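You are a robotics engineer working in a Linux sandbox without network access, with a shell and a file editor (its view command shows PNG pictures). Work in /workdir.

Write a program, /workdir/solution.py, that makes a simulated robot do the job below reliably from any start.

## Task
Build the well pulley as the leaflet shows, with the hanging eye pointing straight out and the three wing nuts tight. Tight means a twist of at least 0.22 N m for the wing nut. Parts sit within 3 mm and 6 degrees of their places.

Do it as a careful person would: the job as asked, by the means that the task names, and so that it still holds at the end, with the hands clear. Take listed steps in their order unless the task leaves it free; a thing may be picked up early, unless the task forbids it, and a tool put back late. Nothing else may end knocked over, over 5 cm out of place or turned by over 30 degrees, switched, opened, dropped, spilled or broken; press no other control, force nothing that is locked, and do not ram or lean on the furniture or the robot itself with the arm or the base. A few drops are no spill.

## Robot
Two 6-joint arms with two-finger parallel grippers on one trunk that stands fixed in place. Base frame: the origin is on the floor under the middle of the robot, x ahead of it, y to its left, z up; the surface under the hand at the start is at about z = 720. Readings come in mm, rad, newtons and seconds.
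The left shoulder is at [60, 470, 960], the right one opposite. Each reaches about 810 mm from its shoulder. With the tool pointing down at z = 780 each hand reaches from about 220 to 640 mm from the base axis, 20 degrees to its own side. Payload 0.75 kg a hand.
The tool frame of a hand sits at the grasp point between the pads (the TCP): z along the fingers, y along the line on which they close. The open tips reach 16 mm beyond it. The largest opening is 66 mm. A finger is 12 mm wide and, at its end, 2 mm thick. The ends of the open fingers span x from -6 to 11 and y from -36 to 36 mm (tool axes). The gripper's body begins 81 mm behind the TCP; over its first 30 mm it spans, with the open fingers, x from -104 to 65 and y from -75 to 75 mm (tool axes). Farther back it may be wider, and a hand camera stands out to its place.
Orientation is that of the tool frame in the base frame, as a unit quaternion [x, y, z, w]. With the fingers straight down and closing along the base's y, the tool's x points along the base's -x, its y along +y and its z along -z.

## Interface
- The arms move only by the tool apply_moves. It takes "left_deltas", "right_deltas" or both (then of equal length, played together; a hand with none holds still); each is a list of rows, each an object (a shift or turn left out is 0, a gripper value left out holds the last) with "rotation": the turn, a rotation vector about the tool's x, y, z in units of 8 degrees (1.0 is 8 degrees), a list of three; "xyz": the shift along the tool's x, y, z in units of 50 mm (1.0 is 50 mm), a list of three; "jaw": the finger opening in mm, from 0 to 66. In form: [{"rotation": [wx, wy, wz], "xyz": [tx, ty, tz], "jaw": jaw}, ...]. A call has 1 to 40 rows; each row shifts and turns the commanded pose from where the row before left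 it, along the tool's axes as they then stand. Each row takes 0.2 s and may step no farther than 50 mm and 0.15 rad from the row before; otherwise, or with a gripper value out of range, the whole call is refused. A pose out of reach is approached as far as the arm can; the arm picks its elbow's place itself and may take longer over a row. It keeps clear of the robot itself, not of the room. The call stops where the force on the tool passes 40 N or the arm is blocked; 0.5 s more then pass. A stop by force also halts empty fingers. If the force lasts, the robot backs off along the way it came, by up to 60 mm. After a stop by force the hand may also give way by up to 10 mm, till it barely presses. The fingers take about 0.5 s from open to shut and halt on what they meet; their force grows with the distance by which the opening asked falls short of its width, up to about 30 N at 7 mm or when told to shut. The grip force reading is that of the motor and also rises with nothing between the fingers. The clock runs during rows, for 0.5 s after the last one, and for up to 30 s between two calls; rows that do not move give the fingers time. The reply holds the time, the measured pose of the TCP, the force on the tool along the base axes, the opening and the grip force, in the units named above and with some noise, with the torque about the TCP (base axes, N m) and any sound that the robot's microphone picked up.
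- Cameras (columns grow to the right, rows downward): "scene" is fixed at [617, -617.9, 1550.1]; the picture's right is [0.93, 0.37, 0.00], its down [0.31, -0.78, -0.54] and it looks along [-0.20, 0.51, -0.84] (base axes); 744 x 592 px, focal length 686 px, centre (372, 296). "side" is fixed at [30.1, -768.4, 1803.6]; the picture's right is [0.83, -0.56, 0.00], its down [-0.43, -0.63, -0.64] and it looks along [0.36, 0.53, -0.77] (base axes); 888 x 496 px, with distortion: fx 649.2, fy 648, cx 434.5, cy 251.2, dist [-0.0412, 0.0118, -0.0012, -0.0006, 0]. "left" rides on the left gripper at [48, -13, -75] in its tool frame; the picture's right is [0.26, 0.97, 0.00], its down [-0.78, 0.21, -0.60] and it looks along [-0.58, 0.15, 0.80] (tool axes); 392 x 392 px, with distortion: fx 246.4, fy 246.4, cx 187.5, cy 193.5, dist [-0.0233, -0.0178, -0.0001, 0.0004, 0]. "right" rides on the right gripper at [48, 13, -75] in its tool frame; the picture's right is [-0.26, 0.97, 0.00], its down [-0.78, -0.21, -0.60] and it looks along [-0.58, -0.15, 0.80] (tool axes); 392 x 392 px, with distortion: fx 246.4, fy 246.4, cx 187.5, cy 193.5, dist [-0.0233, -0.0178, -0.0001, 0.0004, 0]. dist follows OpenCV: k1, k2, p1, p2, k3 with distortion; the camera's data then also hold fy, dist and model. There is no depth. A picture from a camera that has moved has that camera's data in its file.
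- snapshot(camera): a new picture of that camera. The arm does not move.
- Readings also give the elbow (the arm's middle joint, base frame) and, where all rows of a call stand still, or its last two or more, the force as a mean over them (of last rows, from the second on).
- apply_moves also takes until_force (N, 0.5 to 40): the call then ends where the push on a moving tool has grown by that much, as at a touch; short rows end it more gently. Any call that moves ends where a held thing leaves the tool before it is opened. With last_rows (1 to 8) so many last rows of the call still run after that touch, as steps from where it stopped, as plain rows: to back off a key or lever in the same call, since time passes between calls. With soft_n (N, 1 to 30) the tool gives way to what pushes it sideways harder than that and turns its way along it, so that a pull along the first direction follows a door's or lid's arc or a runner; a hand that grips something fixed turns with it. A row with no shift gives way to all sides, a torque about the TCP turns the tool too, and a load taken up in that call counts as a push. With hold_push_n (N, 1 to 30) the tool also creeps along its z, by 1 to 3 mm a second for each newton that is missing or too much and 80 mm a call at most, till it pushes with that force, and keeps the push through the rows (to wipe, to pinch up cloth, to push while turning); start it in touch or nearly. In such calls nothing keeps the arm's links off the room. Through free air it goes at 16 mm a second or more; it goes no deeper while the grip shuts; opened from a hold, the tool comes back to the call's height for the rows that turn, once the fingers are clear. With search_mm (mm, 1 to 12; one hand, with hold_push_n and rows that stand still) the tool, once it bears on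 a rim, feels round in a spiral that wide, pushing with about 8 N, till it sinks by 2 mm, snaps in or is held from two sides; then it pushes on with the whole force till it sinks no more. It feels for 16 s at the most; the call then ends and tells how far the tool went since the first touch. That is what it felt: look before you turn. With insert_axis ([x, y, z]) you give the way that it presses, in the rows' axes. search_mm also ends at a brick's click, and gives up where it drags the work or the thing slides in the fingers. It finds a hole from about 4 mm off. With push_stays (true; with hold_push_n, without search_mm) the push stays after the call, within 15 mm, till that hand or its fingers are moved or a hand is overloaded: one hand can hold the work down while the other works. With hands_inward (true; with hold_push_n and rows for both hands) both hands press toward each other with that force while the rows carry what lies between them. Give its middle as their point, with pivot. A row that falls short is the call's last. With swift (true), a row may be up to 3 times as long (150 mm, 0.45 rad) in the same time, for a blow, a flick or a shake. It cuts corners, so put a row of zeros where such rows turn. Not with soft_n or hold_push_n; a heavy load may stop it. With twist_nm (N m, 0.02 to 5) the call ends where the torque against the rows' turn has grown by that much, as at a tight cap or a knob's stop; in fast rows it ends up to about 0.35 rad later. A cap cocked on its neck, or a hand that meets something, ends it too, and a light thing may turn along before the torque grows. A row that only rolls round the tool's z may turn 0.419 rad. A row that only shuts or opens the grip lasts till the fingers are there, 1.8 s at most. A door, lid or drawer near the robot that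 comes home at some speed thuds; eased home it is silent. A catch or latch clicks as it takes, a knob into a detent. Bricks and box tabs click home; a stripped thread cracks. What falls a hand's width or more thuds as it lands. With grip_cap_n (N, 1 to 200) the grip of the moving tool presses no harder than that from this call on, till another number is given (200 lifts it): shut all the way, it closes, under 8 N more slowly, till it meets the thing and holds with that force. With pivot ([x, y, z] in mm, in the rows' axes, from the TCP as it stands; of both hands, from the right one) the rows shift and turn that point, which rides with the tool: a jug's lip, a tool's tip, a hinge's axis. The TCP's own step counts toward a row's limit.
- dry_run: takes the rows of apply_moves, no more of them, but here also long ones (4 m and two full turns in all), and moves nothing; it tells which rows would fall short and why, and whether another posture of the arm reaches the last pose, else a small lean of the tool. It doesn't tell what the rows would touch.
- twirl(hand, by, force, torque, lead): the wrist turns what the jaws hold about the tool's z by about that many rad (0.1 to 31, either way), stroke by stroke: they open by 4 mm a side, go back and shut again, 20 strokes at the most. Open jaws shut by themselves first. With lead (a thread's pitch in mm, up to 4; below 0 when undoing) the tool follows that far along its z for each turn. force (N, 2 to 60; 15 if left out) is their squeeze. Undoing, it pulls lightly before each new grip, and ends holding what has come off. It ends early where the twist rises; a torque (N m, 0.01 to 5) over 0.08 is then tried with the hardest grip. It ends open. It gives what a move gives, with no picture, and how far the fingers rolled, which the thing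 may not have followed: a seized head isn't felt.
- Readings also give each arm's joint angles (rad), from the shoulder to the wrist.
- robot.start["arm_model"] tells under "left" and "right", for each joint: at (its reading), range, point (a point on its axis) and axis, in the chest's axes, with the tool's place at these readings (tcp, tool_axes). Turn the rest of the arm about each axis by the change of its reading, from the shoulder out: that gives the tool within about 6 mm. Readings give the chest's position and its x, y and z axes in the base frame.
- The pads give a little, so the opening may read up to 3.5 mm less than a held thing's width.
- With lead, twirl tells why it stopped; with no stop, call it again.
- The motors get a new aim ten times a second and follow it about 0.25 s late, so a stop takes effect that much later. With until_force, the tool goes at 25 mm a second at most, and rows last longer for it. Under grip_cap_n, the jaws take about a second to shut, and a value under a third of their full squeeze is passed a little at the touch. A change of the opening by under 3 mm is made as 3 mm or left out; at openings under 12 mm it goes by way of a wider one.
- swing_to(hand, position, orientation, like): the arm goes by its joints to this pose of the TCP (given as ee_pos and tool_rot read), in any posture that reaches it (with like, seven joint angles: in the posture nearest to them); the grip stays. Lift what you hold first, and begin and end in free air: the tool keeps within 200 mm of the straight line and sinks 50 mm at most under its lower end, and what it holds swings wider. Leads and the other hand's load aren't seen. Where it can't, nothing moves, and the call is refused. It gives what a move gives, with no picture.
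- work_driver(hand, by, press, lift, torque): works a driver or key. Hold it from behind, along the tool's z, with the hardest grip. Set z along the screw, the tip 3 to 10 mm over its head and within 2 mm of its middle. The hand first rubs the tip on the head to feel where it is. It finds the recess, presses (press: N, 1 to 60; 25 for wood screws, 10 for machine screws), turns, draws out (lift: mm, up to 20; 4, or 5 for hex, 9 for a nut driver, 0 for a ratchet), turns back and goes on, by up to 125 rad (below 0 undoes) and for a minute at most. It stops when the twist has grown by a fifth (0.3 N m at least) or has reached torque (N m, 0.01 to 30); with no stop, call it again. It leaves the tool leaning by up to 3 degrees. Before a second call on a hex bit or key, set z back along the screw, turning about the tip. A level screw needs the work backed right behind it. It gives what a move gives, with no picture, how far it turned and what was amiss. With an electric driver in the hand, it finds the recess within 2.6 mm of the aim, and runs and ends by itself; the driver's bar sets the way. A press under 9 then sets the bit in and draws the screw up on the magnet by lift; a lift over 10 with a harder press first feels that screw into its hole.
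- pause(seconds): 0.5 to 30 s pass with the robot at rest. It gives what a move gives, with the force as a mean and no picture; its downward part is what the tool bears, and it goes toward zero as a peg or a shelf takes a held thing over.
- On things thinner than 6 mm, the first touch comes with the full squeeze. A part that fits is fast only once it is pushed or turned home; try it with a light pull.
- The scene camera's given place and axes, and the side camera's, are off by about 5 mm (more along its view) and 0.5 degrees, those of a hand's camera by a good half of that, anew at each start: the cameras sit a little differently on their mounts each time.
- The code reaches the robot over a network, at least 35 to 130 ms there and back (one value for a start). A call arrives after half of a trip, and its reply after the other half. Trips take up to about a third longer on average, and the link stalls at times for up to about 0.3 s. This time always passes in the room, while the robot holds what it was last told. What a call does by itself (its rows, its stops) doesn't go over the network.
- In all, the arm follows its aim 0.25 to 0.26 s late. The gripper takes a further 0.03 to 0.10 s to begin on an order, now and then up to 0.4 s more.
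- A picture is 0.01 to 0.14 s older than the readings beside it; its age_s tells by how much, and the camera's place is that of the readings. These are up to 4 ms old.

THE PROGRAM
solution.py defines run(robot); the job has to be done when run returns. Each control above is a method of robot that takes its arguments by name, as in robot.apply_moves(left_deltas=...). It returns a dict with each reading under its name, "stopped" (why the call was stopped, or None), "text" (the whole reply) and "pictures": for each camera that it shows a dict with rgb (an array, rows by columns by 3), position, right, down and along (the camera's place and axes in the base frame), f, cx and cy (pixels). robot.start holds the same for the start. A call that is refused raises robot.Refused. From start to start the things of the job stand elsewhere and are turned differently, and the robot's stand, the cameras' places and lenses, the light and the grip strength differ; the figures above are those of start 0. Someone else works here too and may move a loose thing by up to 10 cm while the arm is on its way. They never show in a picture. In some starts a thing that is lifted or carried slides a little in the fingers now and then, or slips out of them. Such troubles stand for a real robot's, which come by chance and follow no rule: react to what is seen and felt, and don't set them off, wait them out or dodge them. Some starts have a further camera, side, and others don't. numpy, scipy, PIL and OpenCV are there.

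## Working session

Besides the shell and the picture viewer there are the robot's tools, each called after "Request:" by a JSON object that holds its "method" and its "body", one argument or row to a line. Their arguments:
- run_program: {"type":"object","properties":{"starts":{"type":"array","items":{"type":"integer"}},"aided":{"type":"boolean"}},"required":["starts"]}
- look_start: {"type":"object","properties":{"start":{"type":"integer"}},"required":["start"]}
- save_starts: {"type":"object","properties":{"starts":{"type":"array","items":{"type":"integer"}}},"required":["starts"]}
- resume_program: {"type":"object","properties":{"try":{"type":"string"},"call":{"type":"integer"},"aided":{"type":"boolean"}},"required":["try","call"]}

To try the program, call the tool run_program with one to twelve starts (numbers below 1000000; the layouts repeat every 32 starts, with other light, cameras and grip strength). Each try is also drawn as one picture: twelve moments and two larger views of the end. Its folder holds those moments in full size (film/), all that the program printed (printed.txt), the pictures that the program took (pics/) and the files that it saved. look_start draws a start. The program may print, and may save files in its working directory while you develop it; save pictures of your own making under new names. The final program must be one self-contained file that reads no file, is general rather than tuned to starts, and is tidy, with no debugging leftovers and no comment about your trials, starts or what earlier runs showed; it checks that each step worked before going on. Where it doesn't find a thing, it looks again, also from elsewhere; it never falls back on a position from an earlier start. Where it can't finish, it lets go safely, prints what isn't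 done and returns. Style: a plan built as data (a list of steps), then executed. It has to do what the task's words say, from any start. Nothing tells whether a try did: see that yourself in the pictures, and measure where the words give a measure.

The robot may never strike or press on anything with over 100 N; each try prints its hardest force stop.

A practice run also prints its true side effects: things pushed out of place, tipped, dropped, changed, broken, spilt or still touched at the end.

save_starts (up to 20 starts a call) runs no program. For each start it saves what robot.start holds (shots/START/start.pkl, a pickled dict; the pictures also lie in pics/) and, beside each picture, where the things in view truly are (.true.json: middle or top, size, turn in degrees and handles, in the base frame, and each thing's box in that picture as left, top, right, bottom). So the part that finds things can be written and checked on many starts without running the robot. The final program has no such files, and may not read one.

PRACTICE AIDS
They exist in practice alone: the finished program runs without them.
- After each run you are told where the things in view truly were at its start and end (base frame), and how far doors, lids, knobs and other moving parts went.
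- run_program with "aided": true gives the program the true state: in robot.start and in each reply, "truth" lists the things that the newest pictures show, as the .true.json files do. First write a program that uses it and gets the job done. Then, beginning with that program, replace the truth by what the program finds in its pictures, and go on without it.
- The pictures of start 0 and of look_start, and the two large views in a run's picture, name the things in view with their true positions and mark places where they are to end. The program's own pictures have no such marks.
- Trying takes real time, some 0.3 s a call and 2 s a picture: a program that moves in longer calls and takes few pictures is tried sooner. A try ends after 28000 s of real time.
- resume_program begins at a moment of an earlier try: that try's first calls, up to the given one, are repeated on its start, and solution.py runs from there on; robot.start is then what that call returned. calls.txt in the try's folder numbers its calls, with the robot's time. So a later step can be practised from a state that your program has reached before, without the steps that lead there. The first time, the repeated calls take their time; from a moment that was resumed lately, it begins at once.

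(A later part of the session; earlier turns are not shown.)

```bash
cd /workdir; cat src/p3_vision.py src/p4_motion.py
```

```text
# ------------------------------------------------------------------------------------------------------ pictures

BINS = 8


def ramp(value, none, full):
    return np.clip((value - none) / (full - none), 0, 1)


# How well a colour (lightness, warmth, redness) suits a material.
TINTS = {
    "wood": lambda light, warm, red: ramp(warm, 0.35, 0.55) * ramp(2 * red - warm, 0.35, 0.1),
    "rubber": lambda light, warm, red: ramp(light, 1.42, 1.25) * ramp(warm, 0.3, 0.15),
    "red": lambda light, warm, red: ramp(2 * red - warm, 0.1, 0.35),
    "brass": lambda light, warm, red: ramp(warm, 0.8, 1.1) * ramp(warm - 2 * red, 0, 0.3),
    "black": lambda light, warm, red: ramp(light, 1.35, 1.05) * ramp(warm, 0.6, 0.4),
    "pale": lambda light, warm, red: ramp(light, 1.15, 1.4) * ramp(warm, 0.45, 0.25),
    "grey": lambda light, warm, red: ramp(light, 0.75, 0.95) * ramp(warm, 0.65, 0.4),
}


def camera_pose(picture):
    u, _, v = np.linalg.svd(np.array([picture["right"], picture["down"], picture["along"]], float).T)
    return Pose(vec(*picture["position"]), u @ v)


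def sample(image, pixels, how=cv2.INTER_LINEAR):
    """The image's values at a rows x columns x 2 array of pixel positions; zero outside."""
    return cv2.remap(image, pixels.astype(np.float32), None, how)


class View:
    """A picture, with the state of the arms when it was taken."""

    def __init__(self, name, picture, joints, jaws):
        self.name, self.joints, self.jaws = name, joints, jaws
        self.pose = camera_pose(picture)
        self.f = vec(picture["f"], picture.get("fy", picture["f"]))
        self.middle = vec(picture["cx"], picture["cy"]) - 0.5
        self.dist = vec(*picture.get("dist", np.zeros(5)))
        self.rgb = np.asarray(picture["rgb"])[..., :3]
        smooth = cv2.GaussianBlur(self.rgb.astype(np.float32), (0, 0), 0.8)
        logs = np.log(smooth + 14)
        # Lightness, warmth and redness; the last two hardly change in a shadow.
        self.colour = np.dstack([np.sqrt(smooth.mean(2) + 12) / 8, 1.2 * (logs[..., 0] - logs[..., 2]),
                                 1.2 * (logs[..., 0] - logs[..., 1])])
        self.free = np.zeros(self.rgb.shape[:2], np.uint8)
        self.free[2:-2, 2:-2] = 1
        self._ridges = None

    def pixels(self, points):
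        local = self.pose.into(points)
        xy = local[..., :2] / np.maximum(local[..., 2:], 1e-2)
        r2 = np.minimum((xy * xy).sum(-1, keepdims=True), 1.6)
        k1, k2, p1, p2, k3 = self.dist
        slant = 2 * (xy @ vec(p2, p1))[..., None]
        return self.f * (xy * (1 + r2 * (k1 + r2 * (k2 + r2 * k3)) + slant) + r2 * vec(p2, p1)) + self.middle

    def gradients(self, points):
        """How column and row change with the place of each point: n x 2 x 3."""
        local = self.pose.into(points)
        g = np.zeros((len(points), 2, 3))
        g[:, 0, 0] = g[:, 1, 1] = 1
        g[:, :, 2] = -local[:, :2] / local[:, 2:]
        return (g * self.f[:, None] / local[:, 2, None, None]) @ self.pose.R.T

    def shows(self, points):
        """Which points lie in the picture, and not behind the hand's own fingers."""
        u = np.rint(np.clip(self.pixels(points), 0, vec(*self.free.shape[::-1]) - 1)).astype(int)
        return (self.free[u[..., 1], u[..., 0]] > 0) & (self.pose.into(points)[..., 2] > 20)

    def ridges(self):
        """How strong an edge of each direction is at each pixel, from 0 to 1."""
        if self._ridges is None:
            gx, gy = (cv2.Sobel(self.colour, -1, *order, scale=1 / 8) for order in ((1, 0), (0, 1)))
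            xx, xy, yy = (gx * gx).sum(2), (gx * gy).sum(2), (gy * gy).sum(2)
            total = xx + yy + 1e-9
            strength = np.clip((np.sqrt(total) - 0.012) / 0.05, 0, 1)
            self._ridges = np.array([
                strength * ((xx * c * c + 2 * xy * c * s + yy * s * s) / total) ** 3
                for c, s, _ in map(level, np.arange(BINS) * np.pi / BINS)], np.float32)
        return self._ridges

    def edge_support(self, pixels, normals):
        """The strength of an edge with each normal at pixel positions (... x n x 2)."""
        height, width = self.free.shape
        bins = np.rint(np.arctan2(normals[:, 1], normals[:, 0]) * BINS / np.pi).astype(int) % BINS
        column = np.clip(pixels[..., 0] + 0.5, 0, width - 1).astype(int)
        row = np.clip(pixels[..., 1] + 0.5, 0, height - 1).astype(int)
        return self.ridges()[bins, row, column]

    def tint(self, material):
        return TINTS[material](*np.moveaxis(self.colour, 2, 0))

    def wood_edges(self, pixels, normals, reach):
        """How far along each outward normal the wood ends for good, and how clearly."""
        steps = np.arange(-reach - 8, reach + 8) + 0.5
        grid = pixels[:, None] + steps[:, None] * normals[:, None]
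        wood, free = sample(self.tint("wood"), grid), sample(self.free, grid, 0) > 0
        means = np.lib.stride_tricks.sliding_window_view((wood - 0.5) * free, 8, 1).mean(2)
        beyond = np.cumsum((wood * free)[:, ::-1], 1)[:, ::-1]
        drops = means[:, :-8] - means[:, 8:] - 0.2 * np.c_[beyond[:, 16:], 0 * beyond[:, 0]]
        return drops.argmax(1) - reach, ramp(drops.max(1), 0.5, 0.75), np.zeros(len(pixels))

    def nearest_edges(self, pixels, normals, reach):
        """How far along each normal the nearest clear edge lies, how clear it is, and its step in lightness."""
        steps = np.arange(-reach - 1, reach + 1.01, 0.5)
        grid = pixels[:, None] + steps[:, None] * normals[:, None]
        sideways = (normals[:, ::-1] * (-1, 1))[:, None]
        profile = sum(sample(self.colour, grid + k * sideways) for k in (-1, 0, 1)) / 3
        slopes = profile[:, 2:] - profile[:, :-2]
        size, steps = norm(slopes, axis=2), steps[1:-1]
        inner = size[:, 1:-1]
        peaks = (inner > size[:, 2:]) & (inner >= size[:, :-2]) & (sample(self.free, grid[:, 2:-2], 0) > 0)
        scores = peaks * np.sqrt(np.minimum(inner, 0.15)) * np.exp(-0.5 * (steps[1:-1] / (0.8 * reach)) ** 2)
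        i, j = np.arange(len(pixels)), scores.argmax(1) + 1
        before, at, after = size[i, j - 1], size[i, j], size[i, j + 1]
        offsets = steps[j] + np.clip(0.25 * (before - after) / np.minimum(before - 2 * at + after, -1e-9), -0.5, 0.5)
        return offsets, np.clip((at - 0.015) / 0.05, 0, 1) * (scores.max(1) > 0), slopes[i, j, 0]


@dataclass
class Edges:
    """The outline of one thing in one picture."""
    points: np.ndarray
    pixels: np.ndarray
    normals: np.ndarray
    gradients: np.ndarray
    outer: np.ndarray
    weights: np.ndarray


def edges_in(view, shape, pose, hiders=()):
    """The edges of a shape that a view should show; hiders are (shape, pose) pairs that may be in the way."""
    points, tangents, outward, lengths = shape.outline(pose.into(view.pose.p))
    points = pose.out(points)
    keep = view.shows(points)
    for other, where in hiders:
        if keep.any():
            keep[keep] = ~other.hides(where.into(points[keep]), where.into(view.pose.p), 0.6)
    points = points[keep]
    gradients = view.gradients(points)
    along = np.einsum("nij,nj->ni", gradients, tangents[keep] @ pose.R.T)
    normals = unit(along)[:, ::-1] * (-1, 1)
    side = np.einsum("ni,nij,nj->n", normals, gradients, outward[keep] @ pose.R.T)
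    normals[side < 0] *= -1
    return Edges(points, view.pixels(points), normals, gradients, side != 0, norm(along, axis=1) * lengths[keep])


# --------------------------------------------------------------------------------------------------- the tracker

class Thing:
    """Something in the room. Its pose is kept in the axes of its holder: a hand, another thing or none."""

    def __init__(self, kind, slot):
        self.kind, self.shape, self.slot = kind, SHAPES[kind], slot
        self.pose = None
        self.holder = None
        self.support = 0.0     # the share of its outline that the last pictures bore out
        self.shown = 0.0       # the length of that outline in pixels


def twist_about_origin(centre):
    """Turns a shift and a turn about a centre into the same motion about the origin."""
    return np.block([[np.eye(3), skew(centre)], [np.zeros((3, 3)), np.eye(3)]])


class Tracker:
    """An iterated Kalman filter over the errors of the arms and the poses of the things."""

    CORRELATION = 25.0     # edge pixels that count as one measurement
    EDGE_NOISE = 0.4

    def __init__(self, arms, kinds):
        self.arms = arms
        width = len(Arm.SPREAD)
        self.arm_slots = {name: slice(i * width, (i + 1) * width) for i, name in enumerate(arms)}
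        # Blur makes light areas look larger, by an amount of each camera's own.
        self.glow_slots = {name: 2 * width + i for i, name in enumerate(arms)}
        self.glow = dict.fromkeys(arms, 0.0)
        first = 2 * width + 2
        self.things = [Thing(kind, slice(first + 6 * i, first + 6 * i + 6)) for i, kind in enumerate(kinds)]
        self.cov = np.diag(np.r_[Arm.SPREAD, Arm.SPREAD, 0.4, 0.4, np.ones(6 * len(kinds))] ** 2)

    def known(self):
        return [thing for thing in self.things if thing.pose is not None]

    def pose_of(self, thing, joints):
        holder = thing.holder
        if holder is None:
            return thing.pose
        return (holder.true(joints[holder.name]) if isinstance(holder, Arm) else self.pose_of(holder, joints)) @ thing.pose

    def put(self, thing, pose, spread, holder=None, seen_by=None):
        """Starts a thing's estimate afresh; spread holds the doubts in its three shifts and three turns.

        A loose thing also shares the errors of the view that it was seen by.
        """
        thing.pose, thing.holder = pose, holder
        shared = np.zeros((6, len(self.cov)))
        if seen_by is not None:
            shared = twist_about_origin(-pose.out(thing.shape.centre)) @ self.aim(seen_by) * (vec(*spread) > 0.002)[:, None]
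        self.cov[thing.slot, :] = shared @ self.cov
        self.cov[:, thing.slot] = self.cov[thing.slot, :].T
        self.cov[thing.slot, thing.slot] = shared @ self.cov @ shared.T + np.diag(vec(*spread) ** 2)

    def state(self):
        return ([arm.errors.copy() for arm in self.arms.values()], dict(self.glow), self.cov.copy(),
                [thing.pose for thing in self.things])

    def restore(self, state):
        errors, glow, cov, poses = state
        self.glow, self.cov = dict(glow), cov.copy()
        for arm, saved in zip(self.arms.values(), errors):
            arm.errors = saved.copy()
        for thing, pose in zip(self.things, poses):
            thing.pose = pose

    def doubt(self, thing, spread):
        self.cov[thing.slot, thing.slot] += np.diag(vec(*spread) ** 2)

    def arm_moved(self, name, travel):
        """What was learnt about the arm's error at one place fades with the way that it has gone (mm)."""
        keep = np.exp(-travel / 80)
        first = self.arm_slots[name].start
        rest = slice(first + Arm.REST.start, first + Arm.REST.stop)
        self.arms[name].errors[Arm.REST] *= keep
        self.cov[rest, :] *= keep
        self.cov[:, rest] *= keep
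        self.cov[rest, rest] += np.diag(Arm.SPREAD[Arm.REST] ** 2) * (1 - keep * keep)

    def _tool_twists(self, name, q):
        tool, columns = self.arms[name].true(q, twists=True)
        twists = np.zeros((6, len(self.cov)))
        first = self.arm_slots[name].start
        twists[:, first:first + columns.shape[1]] = twist_about_origin(tool.p) @ columns
        return tool, twists

    def aim(self, view):
        """Puts a hand's view where its camera truly is; returns how that changes with the filter's state."""
        tool, twists = self._tool_twists(view.name, view.joints[view.name])
        view.pose = tool @ self.arms[view.name].true_mount()
        last = self.arm_slots[view.name].stop
        twists[:, last - 6:last] = twist_about_origin(view.pose.p) @ np.kron(np.eye(2), tool.R)
        return twists

    def _thing_twists(self, thing, joints):
        holder = thing.holder
        if holder is None:
            frame, twists = flat(Z * 0), np.zeros((6, len(self.cov)))
        elif isinstance(holder, Arm):
            frame, twists = self._tool_twists(holder.name, joints[holder.name])
        else:
            frame, twists = self._thing_twists(holder, joints)
        pose = frame @ thing.pose
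        twists[:, thing.slot] = twist_about_origin(pose.out(thing.shape.centre)) @ np.kron(np.eye(2), frame.R)
        return pose, twists

    def _apply(self, change):
        for name, arm in self.arms.items():
            arm.errors += change[self.arm_slots[name]]
            self.glow[name] += change[self.glow_slots[name]]
        for thing in self.known():
            twist = change[thing.slot]
            thing.pose = thing.pose.turned(rot(twist[3:]), thing.pose.out(thing.shape.centre)).shifted(twist[:3])

    def fingers(self, name, view):
        tool = self.arms[name].true(view.joints[name])
        return [(shape, tool.shifted(tool.R[:, 1] * side * view.jaws[name] / 2)) for side, shape in FINGERS.items()]

    def mask_fingers(self, view):
        self.aim(view)
        covered = np.zeros_like(view.free)
        for shape, pose in self.fingers(view.name, view):
            for solid in shape.solids:
                points = np.linspace(solid[:, None], solid[None], 9).reshape(-1, 3)
                points = pose.out(points)
                points = points[view.pose.into(points)[:, 2] > 4]
                if len(points):
                    outline = cv2.convexHull(np.clip(view.pixels(points), -3000, 3000).astype(np.int32))
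                    cv2.fillConvexPoly(covered, outline, 1)
        dark = cv2.morphologyEx((view.colour[..., 0] < 1.05).astype(np.uint8), cv2.MORPH_OPEN, np.ones((3, 3)))
        covered |= cv2.dilate(covered, np.ones((11, 11))) & dark
        view.free &= 1 - cv2.dilate(covered, np.ones((5, 5)))

    def hiders(self, view, but=None):
        pairs = [(thing.shape, self.pose_of(thing, view.joints)) for thing in self.known() if thing is not but]
        return pairs + [pair for name in self.arms if name != view.name for pair in self.fingers(name, view)]

    def _outlines(self, views, things):
        """For each view and thing: the edges, and how they move with the filter's state."""
        found = []
        for view in views:
            camera = self.aim(view)
            hiders = self.hiders(view)
            own = {id(thing): i for i, thing in enumerate(self.known())}
            for thing in things:
                pose, twists = self._thing_twists(thing, view.joints)
                centre = view.pose.into(pose.out(thing.shape.centre))
                if norm(centre) - thing.shape.radius > 380 or centre[2] + thing.shape.radius < 0.6 * norm(centre):
                    continue
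                others = [pair for i, pair in enumerate(hiders) if i != own[id(thing)]]
                edges = edges_in(view, thing.shape, pose, others)
                if edges.weights.sum() > 25:
                    found.append((view, thing, edges, twists - camera))
        return found

    @staticmethod
    def _pixel_twists(edges):
        """How each edge point moves in the picture with a motion about the origin: n x 2 x 6."""
        return np.concatenate([edges.gradients, cross(edges.points[:, None], edges.gradients)], axis=2)

    def _search(self, outlines):
        """The change of state that lays the outlines best on edges, along the three most doubtful directions."""
        values, vectors = np.linalg.eigh(self.cov)
        root = vectors * np.sqrt(np.maximum(values, 0))
        picked = [np.arange(len(edges.points))[::1 + len(edges.points) // 90] for _, _, edges, _ in outlines]
        moves = [self._pixel_twists(edges)[i] @ (twists @ root) for (_, _, edges, twists), i in zip(outlines, picked)]
        across = np.vstack([np.einsum("ni,nik->nk", edges.normals[i], move)
                            for (_, _, edges, _), i, move in zip(outlines, picked, moves)])
        squares, directions = np.linalg.eigh(across.T @ across / len(across))
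        sizes, directions = np.sqrt(np.abs(squares[::-1])), directions.T[::-1]
        if sizes[0] < 0.9:
            return np.zeros(len(root)), sizes[0]
        counts = np.clip(np.ceil(sizes[:3] * 2.8 / 1.2), 0, (16, 14, 6)).astype(int)
        grid = np.stack(np.meshgrid(*[np.linspace(-2.8, 2.8, 2 * n + 1) * (n > 0) for n in counts]), -1).reshape(-1, 3)
        grid = grid[norm(grid, axis=1) < 3.3]
        scores = np.zeros(len(grid))
        for (view, _, edges, _), i, move in zip(outlines, picked, moves):
            pixels = edges.pixels[i] + np.einsum("nik,gk->gni", move @ directions[:3].T, grid)
            scores += view.edge_support(pixels, edges.normals[i]).mean(1) * np.sqrt(edges.weights.sum())
        best = grid[np.argmax(scores * np.exp(-0.01 * (grid ** 2).sum(1)))]
        return root @ (best @ directions[:3]), sizes[0]

    def _measure(self, outlines, reach):
        """The measured offsets of the outlines' points, with their weights and how they depend on the state."""
        rows = []
        for view, thing, edges, twists in outlines:
            if reach > 8:
                offsets, clarity, lighter = view.wood_edges(edges.pixels, edges.normals, reach)
                clarity *= edges.outer
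            else:
                offsets, clarity, lighter = view.nearest_edges(edges.pixels, edges.normals, reach)
            weights = edges.weights / self.CORRELATION / self.EDGE_NOISE ** 2
            pairs = cKDTree(edges.pixels).query_pairs(3.5, output_type="ndarray")
            apart = np.abs(((edges.pixels[pairs[:, 0]] - edges.pixels[pairs[:, 1]]) * edges.normals[pairs[:, 0]]).sum(1))
            weights[np.unique(pairs[apart > 1.2])] *= 0.25
            glow = -np.clip(lighter / 0.12, -1, 1)
            columns = np.c_[np.einsum("ni,nik->nk", edges.normals, self._pixel_twists(edges)), glow]
            states = np.vstack([twists, np.eye(1, len(self.cov), self.glow_slots[view.name])])
            rows.append((thing, offsets - glow * self.glow[view.name], clarity, weights, columns, states, edges))
        return rows

    def update(self, views, things=None, rough=False):
        """Fits things (all known ones, unless named) to pictures. One that the pictures don't bear out is left.

        A rough fit, of the boards alone, may begin far off and goes by their colour at first.
        """
        things = [thing for thing in (self.known() if things is None else things) if thing.kind != "leaflet"]
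        for thing in things:
            thing.support = thing.shown = 0.0
        while things:
            saved = self.state()
            self.cov = self._fit(views, things, rough)
            doubted = [thing for thing in things if thing.shown > 0 and thing.support < 0.3]
            if not doubted:
                break
            self.restore(saved)
            things = [thing for thing in things if thing not in doubted]
        for view in views:
            self.aim(view)

    def _fit(self, views, things, rough):
        outlines = self._outlines(views, things)
        if not outlines:
            return self.cov
        total, doubt = (np.zeros(len(self.cov)), 5) if rough else self._search(outlines)
        self._apply(total)
        for reach in [45, 30, 20, 12] * rough + [8, 6] * bool(doubt > 6) + [5, 4] * bool(doubt > 2) + [3, 2, 2]:
            rows = self._measure(self._outlines(views, things), reach)
            change = np.zeros(len(total))
            for _ in range(4):
                information, pull = np.zeros_like(self.cov), np.zeros(len(total))
                for _, offsets, clarity, weights, columns, states, _ in rows:
                    misfit = (offsets - columns @ (states @ change)) / (0.4 * reach)
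                    weighted = columns.T * (weights * clarity / (1 + misfit ** 2) ** 2 * (2 / reach) ** 2)
                    information += states.T @ (weighted @ columns) @ states
                    pull += states.T @ (weighted @ offsets)
                cov = np.linalg.solve(np.eye(len(total)) + self.cov @ information, self.cov)
                change = cov @ (pull + information @ total) - total
            self._apply(change)
            total = total + change
        for thing in things:
            fits = [(edges.weights, clarity * (np.abs(offsets - columns @ (states @ change)) < 1.2))
                    for owner, offsets, clarity, _, columns, states, edges in rows if owner is thing]
            thing.shown = sum(lengths.sum() for lengths, _ in fits)
            thing.support = sum(lengths @ good for lengths, good in fits) / max(thing.shown, 1)
        return (cov + cov.T) / 2


# -------------------------------------------------------------------------------------------------------- motion

class Trouble(Exception):
    """A step went wrong; the message says what was seen or felt."""


class Hand(Arm):
    """An arm with its command. Friction leaves each joint short of its aim, so the aim is made to lead it."""

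    FRICTION = vec(0.14, 1.1, 0.45, 0.2, 0.2, 0.2) * DEG
    SCATTER = vec(0.03, 0.12, 0.08, 0.08, 0.06, 0.1) * DEG
    LEAST_STEP = vec(0.012, 0.05, 0.05, 0.04, 0.035, 0.1) * DEG

    def __init__(self, start, name):
        super().__init__(start, name)
        self.command = self.read(start)
        self.q = self.inverse(self.command)
        self.aim = self.q.copy()
        self.way = np.zeros(6)                              # the direction in which each joint was last sent
        self.drag = np.c_[np.zeros(6), self.FRICTION]       # for each joint: the lead's middle and its half width
        self.drag_cov = np.array([np.diag([(0.3 * DEG + 0.2 * f) ** 2, (0.2 * f) ** 2]) for f in self.FRICTION])
        self.width = self.gripped = start[f"{name}_grip_width"]
        self.sent, self.travel = np.zeros(6, bool), 0.0     # the joints that the last move sent, and its length
        self.force = vec(*start[f"{name}_ft_force"])
        self.torque = vec(*start[f"{name}_wrist_torque"])

    @property
    def tool(self):
        return self.true(self.q)

    def lead(self, q, way):
        return self.drag[:, 0] + self.drag[:, 1] * way + vec(0, -0.8 * DEG * self.load(q)[0], 0, 0, 0, 0)

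    def learn(self, sent, travel):
        """Learns the leads from where the joints that were sent have come to rest in free air."""
        misses = self.aim - self.q - self.lead(self.q, self.way)
        for j in np.flatnonzero(sent):
            cov, row = self.drag_cov[j], vec(1, self.way[j])
            cov[0, 0] += self.SCATTER[j] ** 2 * (0.7 + travel / 20)
            gain = cov @ row / (row @ cov @ row + self.SCATTER[j] ** 2)
            self.drag[j] += gain * np.clip(misses[j], -1.5 * DEG, 1.5 * DEG)
            cov -= np.outer(gain, row @ cov)
        self.drag[:, 1] = np.clip(self.drag[:, 1], 0.4 * self.FRICTION, 2 * self.FRICTION)

    def aims_for(self, path):
        """The aims that make the joints follow a path, and which joints it moves."""
        aims, aim, here, sent = [], self.aim, self.q.copy(), np.zeros(6, bool)
        for q in path:
            moves = np.abs(q - here) > self.LEAST_STEP
            self.way[moves] = np.sign(q - here)[moves]
            here[moves] = q[moves]
            aim = np.where(moves, np.clip(q + self.lead(q, self.way), self.LOW - 0.04, self.HIGH + 0.025), aim)
            aims.append(aim)
            sent |= moves
        return aims, sent

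    def rows_for(self, aims):
        """The rows that take the command through these aims."""
        rows = []
        for aim in aims:
            step = self.command.inv() @ self.forward(aim)
            roll_only = np.abs(aim - self.aim)[:5].max() < 1e-9
            count = int(max(norm(step.p) / 44, norm(rotvec(step.R)) / (0.41 if roll_only else 0.14))) + 1
            for between_aim in np.linspace(self.aim, aim, count + 1)[1:]:
                pose = self.forward(between_aim)
                step, self.command = self.command.inv() @ pose, pose
                rows.append({"xyz": (step.p / 50).round(6).tolist(),
                             "rotation": (rotvec(step.R) / (8 * DEG)).round(6).tolist()})
            self.aim = aim
        return rows

    def restart(self):
        """After a call that ended early, the command lies about where the tool is."""
        self.aim, self.way = self.q.copy(), np.zeros(6)
        self.command = self.forward(self.q)
        self.drag_cov[:, 0, 0] += (0.5 * self.FRICTION) ** 2

    def correction(self, goal, point, slack):
        """Joints that bring a point of the tool to its place at goal, sparing the stiff joints where they can.

        Slack is the error that matters little: sideways, in height and in angle.
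        """
        tool, twists = self.true(self.q, twists=True)
        jacobian = twists[:, :6].copy()
        jacobian[:3] -= skew(tool.R @ point) @ jacobian[3:]
        weights = 1 / np.repeat(slack, (2, 1, 3))
        error = np.r_[goal.out(point) - tool.out(point), rotvec(goal.R @ tool.R.T)] * weights
        jacobian *= weights[:, None]
        used = np.ones(6, bool)
        for _ in range(6):
            step = np.zeros(6)
            a = jacobian[:, used]
            step[used] = np.linalg.solve(a.T @ a + np.diag((6 * self.FRICTION[used] / DEG) ** 2), a.T @ error)
            least = self.LEAST_STEP * np.where(step * self.way < 0, vec(1.5, 3, 3, 1.5, 1.5, 2), 1.01)
            short = np.where(used, np.abs(step) / least, np.inf)
            if short.min() >= 1:
                break
            used[short.argmin()] = False
        return self.q + step * used


class Rig:
    """The robot with its two hands and what is known of the room."""

    def __init__(self, robot, kinds):
        self.robot = robot
        self.hands = {name: Hand(robot.start, name) for name in ("left", "right")}
        self.left, self.right = self.hands.values()
        self.tracker = Tracker(self.hands, kinds)
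        self.reply = robot.start

    def joints(self):
        return {name: hand.q for name, hand in self.hands.items()}

    def where(self, thing):
        return self.tracker.pose_of(thing, self.joints())

    def _note_joints(self, hand, q):
        before, after = hand.forward(hand.q), hand.forward(q)
        hand.q = q
        travel = norm(after.p - before.p) + 100 * norm(rotvec(after.R @ before.R.T))
        self.tracker.arm_moved(hand.name, travel)
        return travel

    def note(self, reply):
        self.reply = reply
        for name, hand in self.hands.items():
            hand.width = reply[f"{name}_grip_width"]
            hand.force, hand.torque = vec(*reply[f"{name}_ft_force"]), vec(*reply[f"{name}_wrist_torque"])
            hand.travel = self._note_joints(hand, hand.inverse(hand.read(reply)))

    def send(self, hand, rows, **options):
        for first in range(0, len(rows), 40):
            self.note(self.robot.apply_moves(**{f"{hand.name}_deltas": rows[first:first + 40]}, **options))
            if self.reply["stopped"]:
                hand.restart()
                raise Trouble(f"the {hand.name} hand stopped: {self.reply['stopped']}")

    def follow(self, hand, path, jaw=None, rest=1, free=True):
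        """Takes the joints along a path, a row for each of its points. In free air the leads are learnt."""
        aims, hand.sent = hand.aims_for(path)
        rows = hand.rows_for(aims) + [{} for _ in range(rest)]
        if jaw is not None:
            rows[0]["jaw"] = float(jaw)
        self.send(hand, rows)
        if free:
            hand.learn(hand.sent, hand.travel)

    def straight(self, hand, goal, pace=20.0, **options):
        """Takes the tool in a straight line to a true pose, at about pace mm a row."""
        start = hand.tool
        length = norm(goal.p - start.p) + 200 * norm(rotvec(goal.R @ start.R.T))
        self.follow(hand, [hand.solve(start.toward(goal, share)) for share in eased(length / pace)], **options)

    def settle(self, hand, goal, point=Z * 14, within=(0.4, 1.0), tries=8, free=True):
        """Corrects the tool till a point of it is within so many mm of its place, sideways and in height."""
        for attempt in range(tries + 1):
            miss = hand.tool.out(point) - goal.out(point)
            turned = norm(rotvec(goal.R @ hand.tool.R.T))
            if norm(miss[:2]) < within[0] and abs(miss[2]) < within[1] and turned < 2 * DEG:
                return True
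            if attempt < tries:
                self.follow(hand, [hand.correction(goal, point, (within[0] / 2, within[1], 0.8 * DEG))], free=free)
        return False

    def set_jaw(self, hand, width, **options):
        self.send(hand, [{"jaw": float(width)}, {}], **options)

    def view(self, hand):
        picture = self.robot.snapshot(camera=hand.name)["pictures"][hand.name]
        self._note_joints(hand, hand.inverse(camera_pose(picture) @ hand.mount.inv()))
        view = View(hand.name, picture, self.joints(), {name: each.width for name, each in self.hands.items()})
        self.tracker.mask_fingers(view)
        return view

    def look(self, hand, things=None):
        view = self.view(hand)
        self.tracker.update([view], things)
        return view


def eased(steps):
    """Shares of a way, from the first step to 1, with shorter steps at both ends."""
    if steps < 2.5:
        return np.linspace(0, 1, int(steps) + 2)[1:]
    t = np.linspace(0, 1, int(steps * 1.3) + 3)[1:]
    return 0.4 * t + 0.6 * t * t * (3 - 2 * t)
```

```bash
cd /workdir; cat src/p5_planning.py
```

```text
# ------------------------------------------------------------------------------------------------------ planning

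PAD = vec(3, 0, 11)     # the point of the tool at which things are held
SPARE = 13.0            # how much wider than a thing the fingers are opened
SPINS = stack([flat(Z * 0, a) for a in np.arange(24) * 15 * DEG])


class Room:
    """What a hand has to keep clear of: the table and some (shape, pose) pairs."""

    def __init__(self, pairs):
        self.pairs = pairs
        self.cloud = np.vstack([Z * 0] + [pose.out(shape.cloud) for shape, pose in pairs])

    CELL, CORNER, CELLS = 2.0, vec(150, -850), (400, 850)

    def _cells(self, points):
        cells = np.rint((points[..., :2] - self.CORNER) / self.CELL).astype(int)
        return tuple(np.clip(cells[..., i], 0, self.CELLS[i] - 1) for i in (0, 1))

    @cached_property
    def relief(self):
        """The height of the room over a grid on the table."""
        relief = np.full(self.CELLS, TABLE)
        for shape, pose in self.pairs:
            for solid, planes in zip(shape.solids, shape.planes_by_solid):
                window = tuple(slice(cells.min(), cells.max() + 1) for cells in self._cells(pose.out(solid)))
                places = np.moveaxis(np.mgrid[window], 0, -1) * self.CELL + self.CORNER - pose.p[:2]
                normals = planes[:, :3] @ pose.R.T
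                upward = normals[:, 2] > 0
                limits = -(places @ normals[:, :2].T + planes[:, 3]) / (normals[:, 2] + np.where(upward, 1e-6, -1e-6))
                top, bottom = limits[..., upward].min(-1), limits[..., ~upward].max(-1)
                relief[window] = np.maximum(relief[window], np.where(top > bottom, top + pose.p[2], 0))
        return relief

    def height(self, points):
        return self.relief[self._cells(points)]

    def rough_costs(self, hand, tools, grip, fall=0.0):
        """The costs of many poses of a hand; infinite also where its body or open fingers lie well in the relief."""
        costs = pose_costs(hand, tools)
        some = np.flatnonzero(np.isfinite(costs))
        fingers = [shape.cloud[::9] + Y * side * grip.openings[1] / 2 for side, shape in FINGERS.items()]
        for probes, least in ((np.vstack(fingers), -4), (BODY.cloud[::4], 3)):
            points = probes @ tools.R[some].transpose(0, 2, 1) + tools.p[some, None]
            fits = (points[..., 2] + fall - self.height(points)).min(1, initial=np.inf) > least
            costs[some[~fits]], some = np.inf, some[fits]
        return costs

    def gap(self, shape, pose, far=30.0):
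        """The least distance of a shape from the room, up to far."""
        points, centre = pose.out(shape.cloud), pose.out(shape.centre)
        gap = min(far, points[:, 2].min() - TABLE)
        for other, where in self.pairs:
            near = norm(points - where.out(other.centre), axis=1) < other.radius + gap
            if near.any():
                gap = min(gap, other.distance(where.into(points[near])).min())
        near = (((self.cloud - centre) ** 2).sum(1) < (shape.radius + gap) ** 2) & (self.cloud[:, 2] > points[:, 2].min() - gap)
        return min(gap, shape.distance(pose.into(self.cloud[near])).min()) if near.any() else gap

    def finger_gap(self, tool, *openings, far=8.0):
        return min(self.gap(shape, tool.shifted(tool.R[:, 1] * side * opening / 2), far)
                   for side, shape in FINGERS.items() for opening in openings)

    def crowding(self, tool, openings):
        """How little room the hand has at a pose: zero for plenty, infinite where it would touch."""
        body = self.gap(BODY, tool, 20)
        if body < 3.5 or self.finger_gap(tool.shifted(Z * 1.5), *openings) < 1:
            return np.inf
        return (20 - body) / 16 + (6 - self.finger_gap(tool.shifted(Z * 5), *openings, far=6)) / 4


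@dataclass
class Grip:
    """A way to hold a thing: the tool's pose in the thing's axes, and the width between the fingers."""
    tool: Pose
    width: float
    cost: float = 0.0

    @property
    def openings(self):
        return self.width, min(self.width + SPARE, 66)


def grips_at(kind, height, width, reach, azimuths=(0,), cost=0.0):
    """Grips across a thing's axis, swung about the closing line by up to reach degrees from straight above."""
    own = Room([(SHAPES[kind], flat(Z * 1000))])
    turns = [hand_axes((azimuth + 90) * DEG, swing_by * DEG) for azimuth in azimuths for swing_by in range(-reach, reach + 1, 6)]
    grips = [Grip(Pose(Z * height - R @ PAD, R), width, cost) for R in turns]
    return [grip for grip in grips if own.finger_gap(grip.tool.shifted(Z * 1000), width + 4, far=1) > 0.3]


def likes(kind):
    """The motions that leave a thing of this kind looking as it did."""
    flip = Pose(Z * SHAPES[kind].corners[:, 2].max(), rot(X * np.pi))
    spins = SPINS[::{"eye": 24, "studded strap": 24, "nut": 12, "drilled strap": 12, "wheel": 6}.get(kind, 1)]
    if kind in ("nut", "studded strap"):
        return spins
    flipped = flip @ spins
    return Pose(np.vstack([spins.p, flipped.p]), np.vstack([spins.R, flipped.R]))


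ROUND_ABOUT = range(0, 360, 30)
GRIPS = {
    "studded strap": grips_at("studded strap", 38, 8, 42, ROUND_ABOUT),
    "drilled strap": grips_at("drilled strap", 2.5, 44, 48, (90,)),
    "washer": grips_at("washer", 2.5, 28, 48),
    "bush": grips_at("bush", 19.5, 16, 90),
    "sleeve": grips_at("sleeve", 27, 16, 90),
    "wheel": grips_at("wheel", 23, 30, 42, range(0, 90, 15)),
    "eye": grips_at("eye", 28.5, 21, 60, ROUND_ABOUT),
    "nut": grips_at("nut", 14, 39, 180) + grips_at("nut", 7, 15, 48, (90,), cost=1.5),
}


@dataclass
class Reach:
    """A pose of a thing that a hand can serve: which one of those offered, how far above it, and the cost."""
    cost: float
    index: int
    rise: float


def cheapest(costs, judge, limit=np.inf, patience=25):
    """The best of some candidates with these least costs; judge(index) gives the further cost and the rise."""
    best = None
    for index in np.argsort(costs)[:patience]:
        if not costs[index] < limit:
            break
        further, rise = judge(index)
        if costs[index] + further < limit:
            best = Reach(costs[index] + further, index, rise)
            limit = best.cost - 0.05
    return best


def pose_costs(hand, tools):
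    """The cost of each pose, as far as the arm alone tells it; the closing line should lie level."""
    lean = np.abs(tools.R[:, 2, 1])
    return (np.maximum(hand.strain(tools), hand.strain(tools.shifted(Z * 25)))
            + np.where((lean < 0.65) & (tools.axis[:, 2] < -0.45), (lean / 0.3) ** 2, np.inf))


def plan_taking(hand, room, grip, poses, limit=np.inf):
    """At which of a thing's like poses a grip takes it best. Close over a surface, the fingers stay a little higher."""
    tools = poses @ grip.tool

    def judge(index):
        rise = np.clip(0.3 - room.finger_gap(tools[index], *grip.openings, far=1), 0, 3)
        return rise / 4 + room.crowding(tools[index].shifted(Z * rise), grip.openings), rise

    return cheapest(room.rough_costs(hand, tools, grip, 2), judge, limit)


@dataclass
class Goals:
    """Poses in which a thing may be left, with their costs, and how far above them it may be let go."""
    poses: Pose
    costs: np.ndarray
    fall: float = 0.0


def plan_leaving(hand, room, grip, goals, limit=np.inf):
    """In which of the goals a grip leaves a thing best, and how far above it the fingers have to open."""
    tools = goals.poses @ grip.tool

    def judge(index):
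        rises = np.r_[0:min(goals.fall, 5):1.5, 6:goals.fall:4, goals.fall]
        best = room.crowding(tools[index].shifted(Z * goals.fall), grip.openings) + goals.fall / 20, goals.fall
        for rise in rises[:-1]:
            if np.isfinite(best[0]) and rise / 20 < best[0]:
                best = min(best, (room.crowding(tools[index].shifted(Z * rise), grip.openings) + rise / 20, rise))
        return best

    return cheapest(room.rough_costs(hand, tools, grip, goals.fall) + goals.costs, judge, limit)


@dataclass
class Transfer:
    """How a hand can take a thing to one of some goals; its grip holds for the thing's pose as it is tracked."""
    cost: float
    hand: Hand
    like: Pose
    grip: Grip
    rise: float


def plan_transfer(hands, room, kind, pose, goals):
    """The best way to take a thing from a pose to a goal with one grip, or None."""
    alike = likes(kind)
    poses = pose @ alike
    options = [(grip.cost + pose_costs(hand, poses @ grip.tool).min(), hand, grip) for hand in hands for grip in GRIPS[kind]]
    best, limit = None, 12.0
    for least, hand, grip in sorted(options, key=lambda option: option[0]):
        least_leave = (pose_costs(hand, goals.poses @ grip.tool) + goals.costs).min(initial=np.inf) if least < limit else 0
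        take = least + least_leave < limit and plan_taking(hand, room, grip, poses, limit - grip.cost - least_leave)
        leave = take and plan_leaving(hand, room, grip, goals, limit - grip.cost - take.cost)
        if leave:
            best = Transfer(grip.cost + take.cost + leave.cost, hand, alike[take.index], grip, take.rise)
            limit = best.cost - 0.05
    return best


def free_spots(room, grounds, radius):
    """Points on the mat and the boards with level, free ground about them."""
    around = np.array([Z * 0] + [level(a) * r for r in np.arange(radius + 6, 0, -4) for a in np.arange(0, 6.28, 4 / r)])
    under = np.array([level(a) * 17 for a in np.arange(8) * np.pi / 4])
    spots = []
    for shape, pose in grounds:
        x, y, z = shape.solids[0].max(0)
        for spot in pose.out(np.array([(a, b, z) for a in np.arange(20 - x, x, 20) for b in np.arange(20 - y, y, 20)])):
            if room.height(spot + around).max() < spot[2] + 1.5 and room.height(spot + under).min() > spot[2] - 1.5:
                spots.append(spot)
    return np.array(spots).reshape(-1, 3)


def goals_at(spots, kind, tilts):
    """The poses of a thing on spots, turned any way and tilted about its x; tilts maps degrees to costs."""
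    shape = SHAPES[kind]
    R = np.vstack([SPINS.R @ rot(X * tilt * DEG) for tilt in tilts])
    offsets = -R @ shape.centre - np.outer((R[:, 2] @ (shape.corners - shape.centre).T).min(1), Z)
    poses = Pose((spots[:, None] + offsets).reshape(-1, 3), np.tile(R, (len(spots), 1, 1)))
    return Goals(poses, np.tile(np.repeat(vec(*tilts.values()), len(SPINS.p)), len(spots)), 1.5)


OUTLOOKS = np.array([hand_axes(yaw * DEG, tilt * DEG) for yaw in range(0, 360, 20) for tilt in (-30, -15, 0, 15)])


def plan_look(hands, room, point, distance, sights):
    """A hand and a pose from which it sees a point, as far as can be from some earlier lines of sight."""
    def option(hand):
        sight = OUTLOOKS @ hand.mount.R @ unit(vec(0, -0.2, 1))
        tools = Pose(point - sight * distance - OUTLOOKS @ hand.mount.p, OUTLOOKS)
        alike = sum(np.exp(-((sight - earlier) ** 2).sum(1) / 0.25) for earlier in sights)
        effort = np.abs((hand.inverse(tools) - hand.q) * vec(1, 1, 1, 0.3, 0.3, 0.15)).max(1)

        def judge(index):
            eye, tool = point - sight[index] * distance, tools[index]
            blocked = sum(shape.hides(pose.into(point[None]), pose.into(eye), 4)[0] for shape, pose in room.pairs)
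            cramped = room.gap(BODY, tool) < 20 or room.finger_gap(tool, 66, far=20) < 15
            return np.inf if cramped else 3.0 * blocked, 0

        reach = cheapest(hand.strain(tools) + 3 * alike + 0.5 * effort, judge, patience=60)
        return (reach.cost, hand, tools[reach.index], sight[reach.index]) if reach else (np.inf, None, None, None)

    return min(map(option, hands), key=lambda found: found[0])[1:]


def plan_way(hand, room, goal, load=None):
    """A path of the joints to goal that arches over the room. The load is the held (shape, pose in the tool)."""
    def gap(q):
        tool = hand.true(q)
        gaps = [room.gap(BODY, tool), room.finger_gap(tool, hand.width, far=30)]
        return min(gaps + [room.gap(load[0], tool @ load[1])] if load else gaps)

    def path(arch, shares):
        height = np.clip(np.minimum(shares, 1 - shares) / 0.25, 0, 1) * (arch > 0)
        along = shares if arch == 0 else np.clip((shares - 0.1) / 0.8, 0, 1)
        return hand.q + np.outer(along, goal - hand.q) - np.outer(np.sin(height * np.pi / 2), vec(0, arch, 0, 0, 0, 0))

    length = np.abs((goal - hand.q) * vec(550, 550, 450, 220, 220, 190)).max()
    ends, best = (gap(hand.q), gap(goal)), None
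    for arch in (0, 0.07, 0.15, 0.25, 0.4, 0.6):
        steps = (length + 1100 * arch) / 26
        shares = np.linspace(0, 1, int(steps * 1.3) + 3)[1:-1]
        from_ends = np.outer(steps * 26 / 3, [1]) * np.c_[shares, 1 - shares]
        needed = np.minimum(22, (np.array(ends) - 2 + from_ends / 2).min(1))
        lack = max(need - gap(q) for need, q in zip(needed, path(arch, shares)))
        if best is None or lack < best[0] - 2:
            best = lack, path(arch, eased(steps))
        if lack <= 0:
            break
    if best[0] > 16:
        raise Trouble(f"the {hand.name} hand finds no free way")
    return best[1]
```

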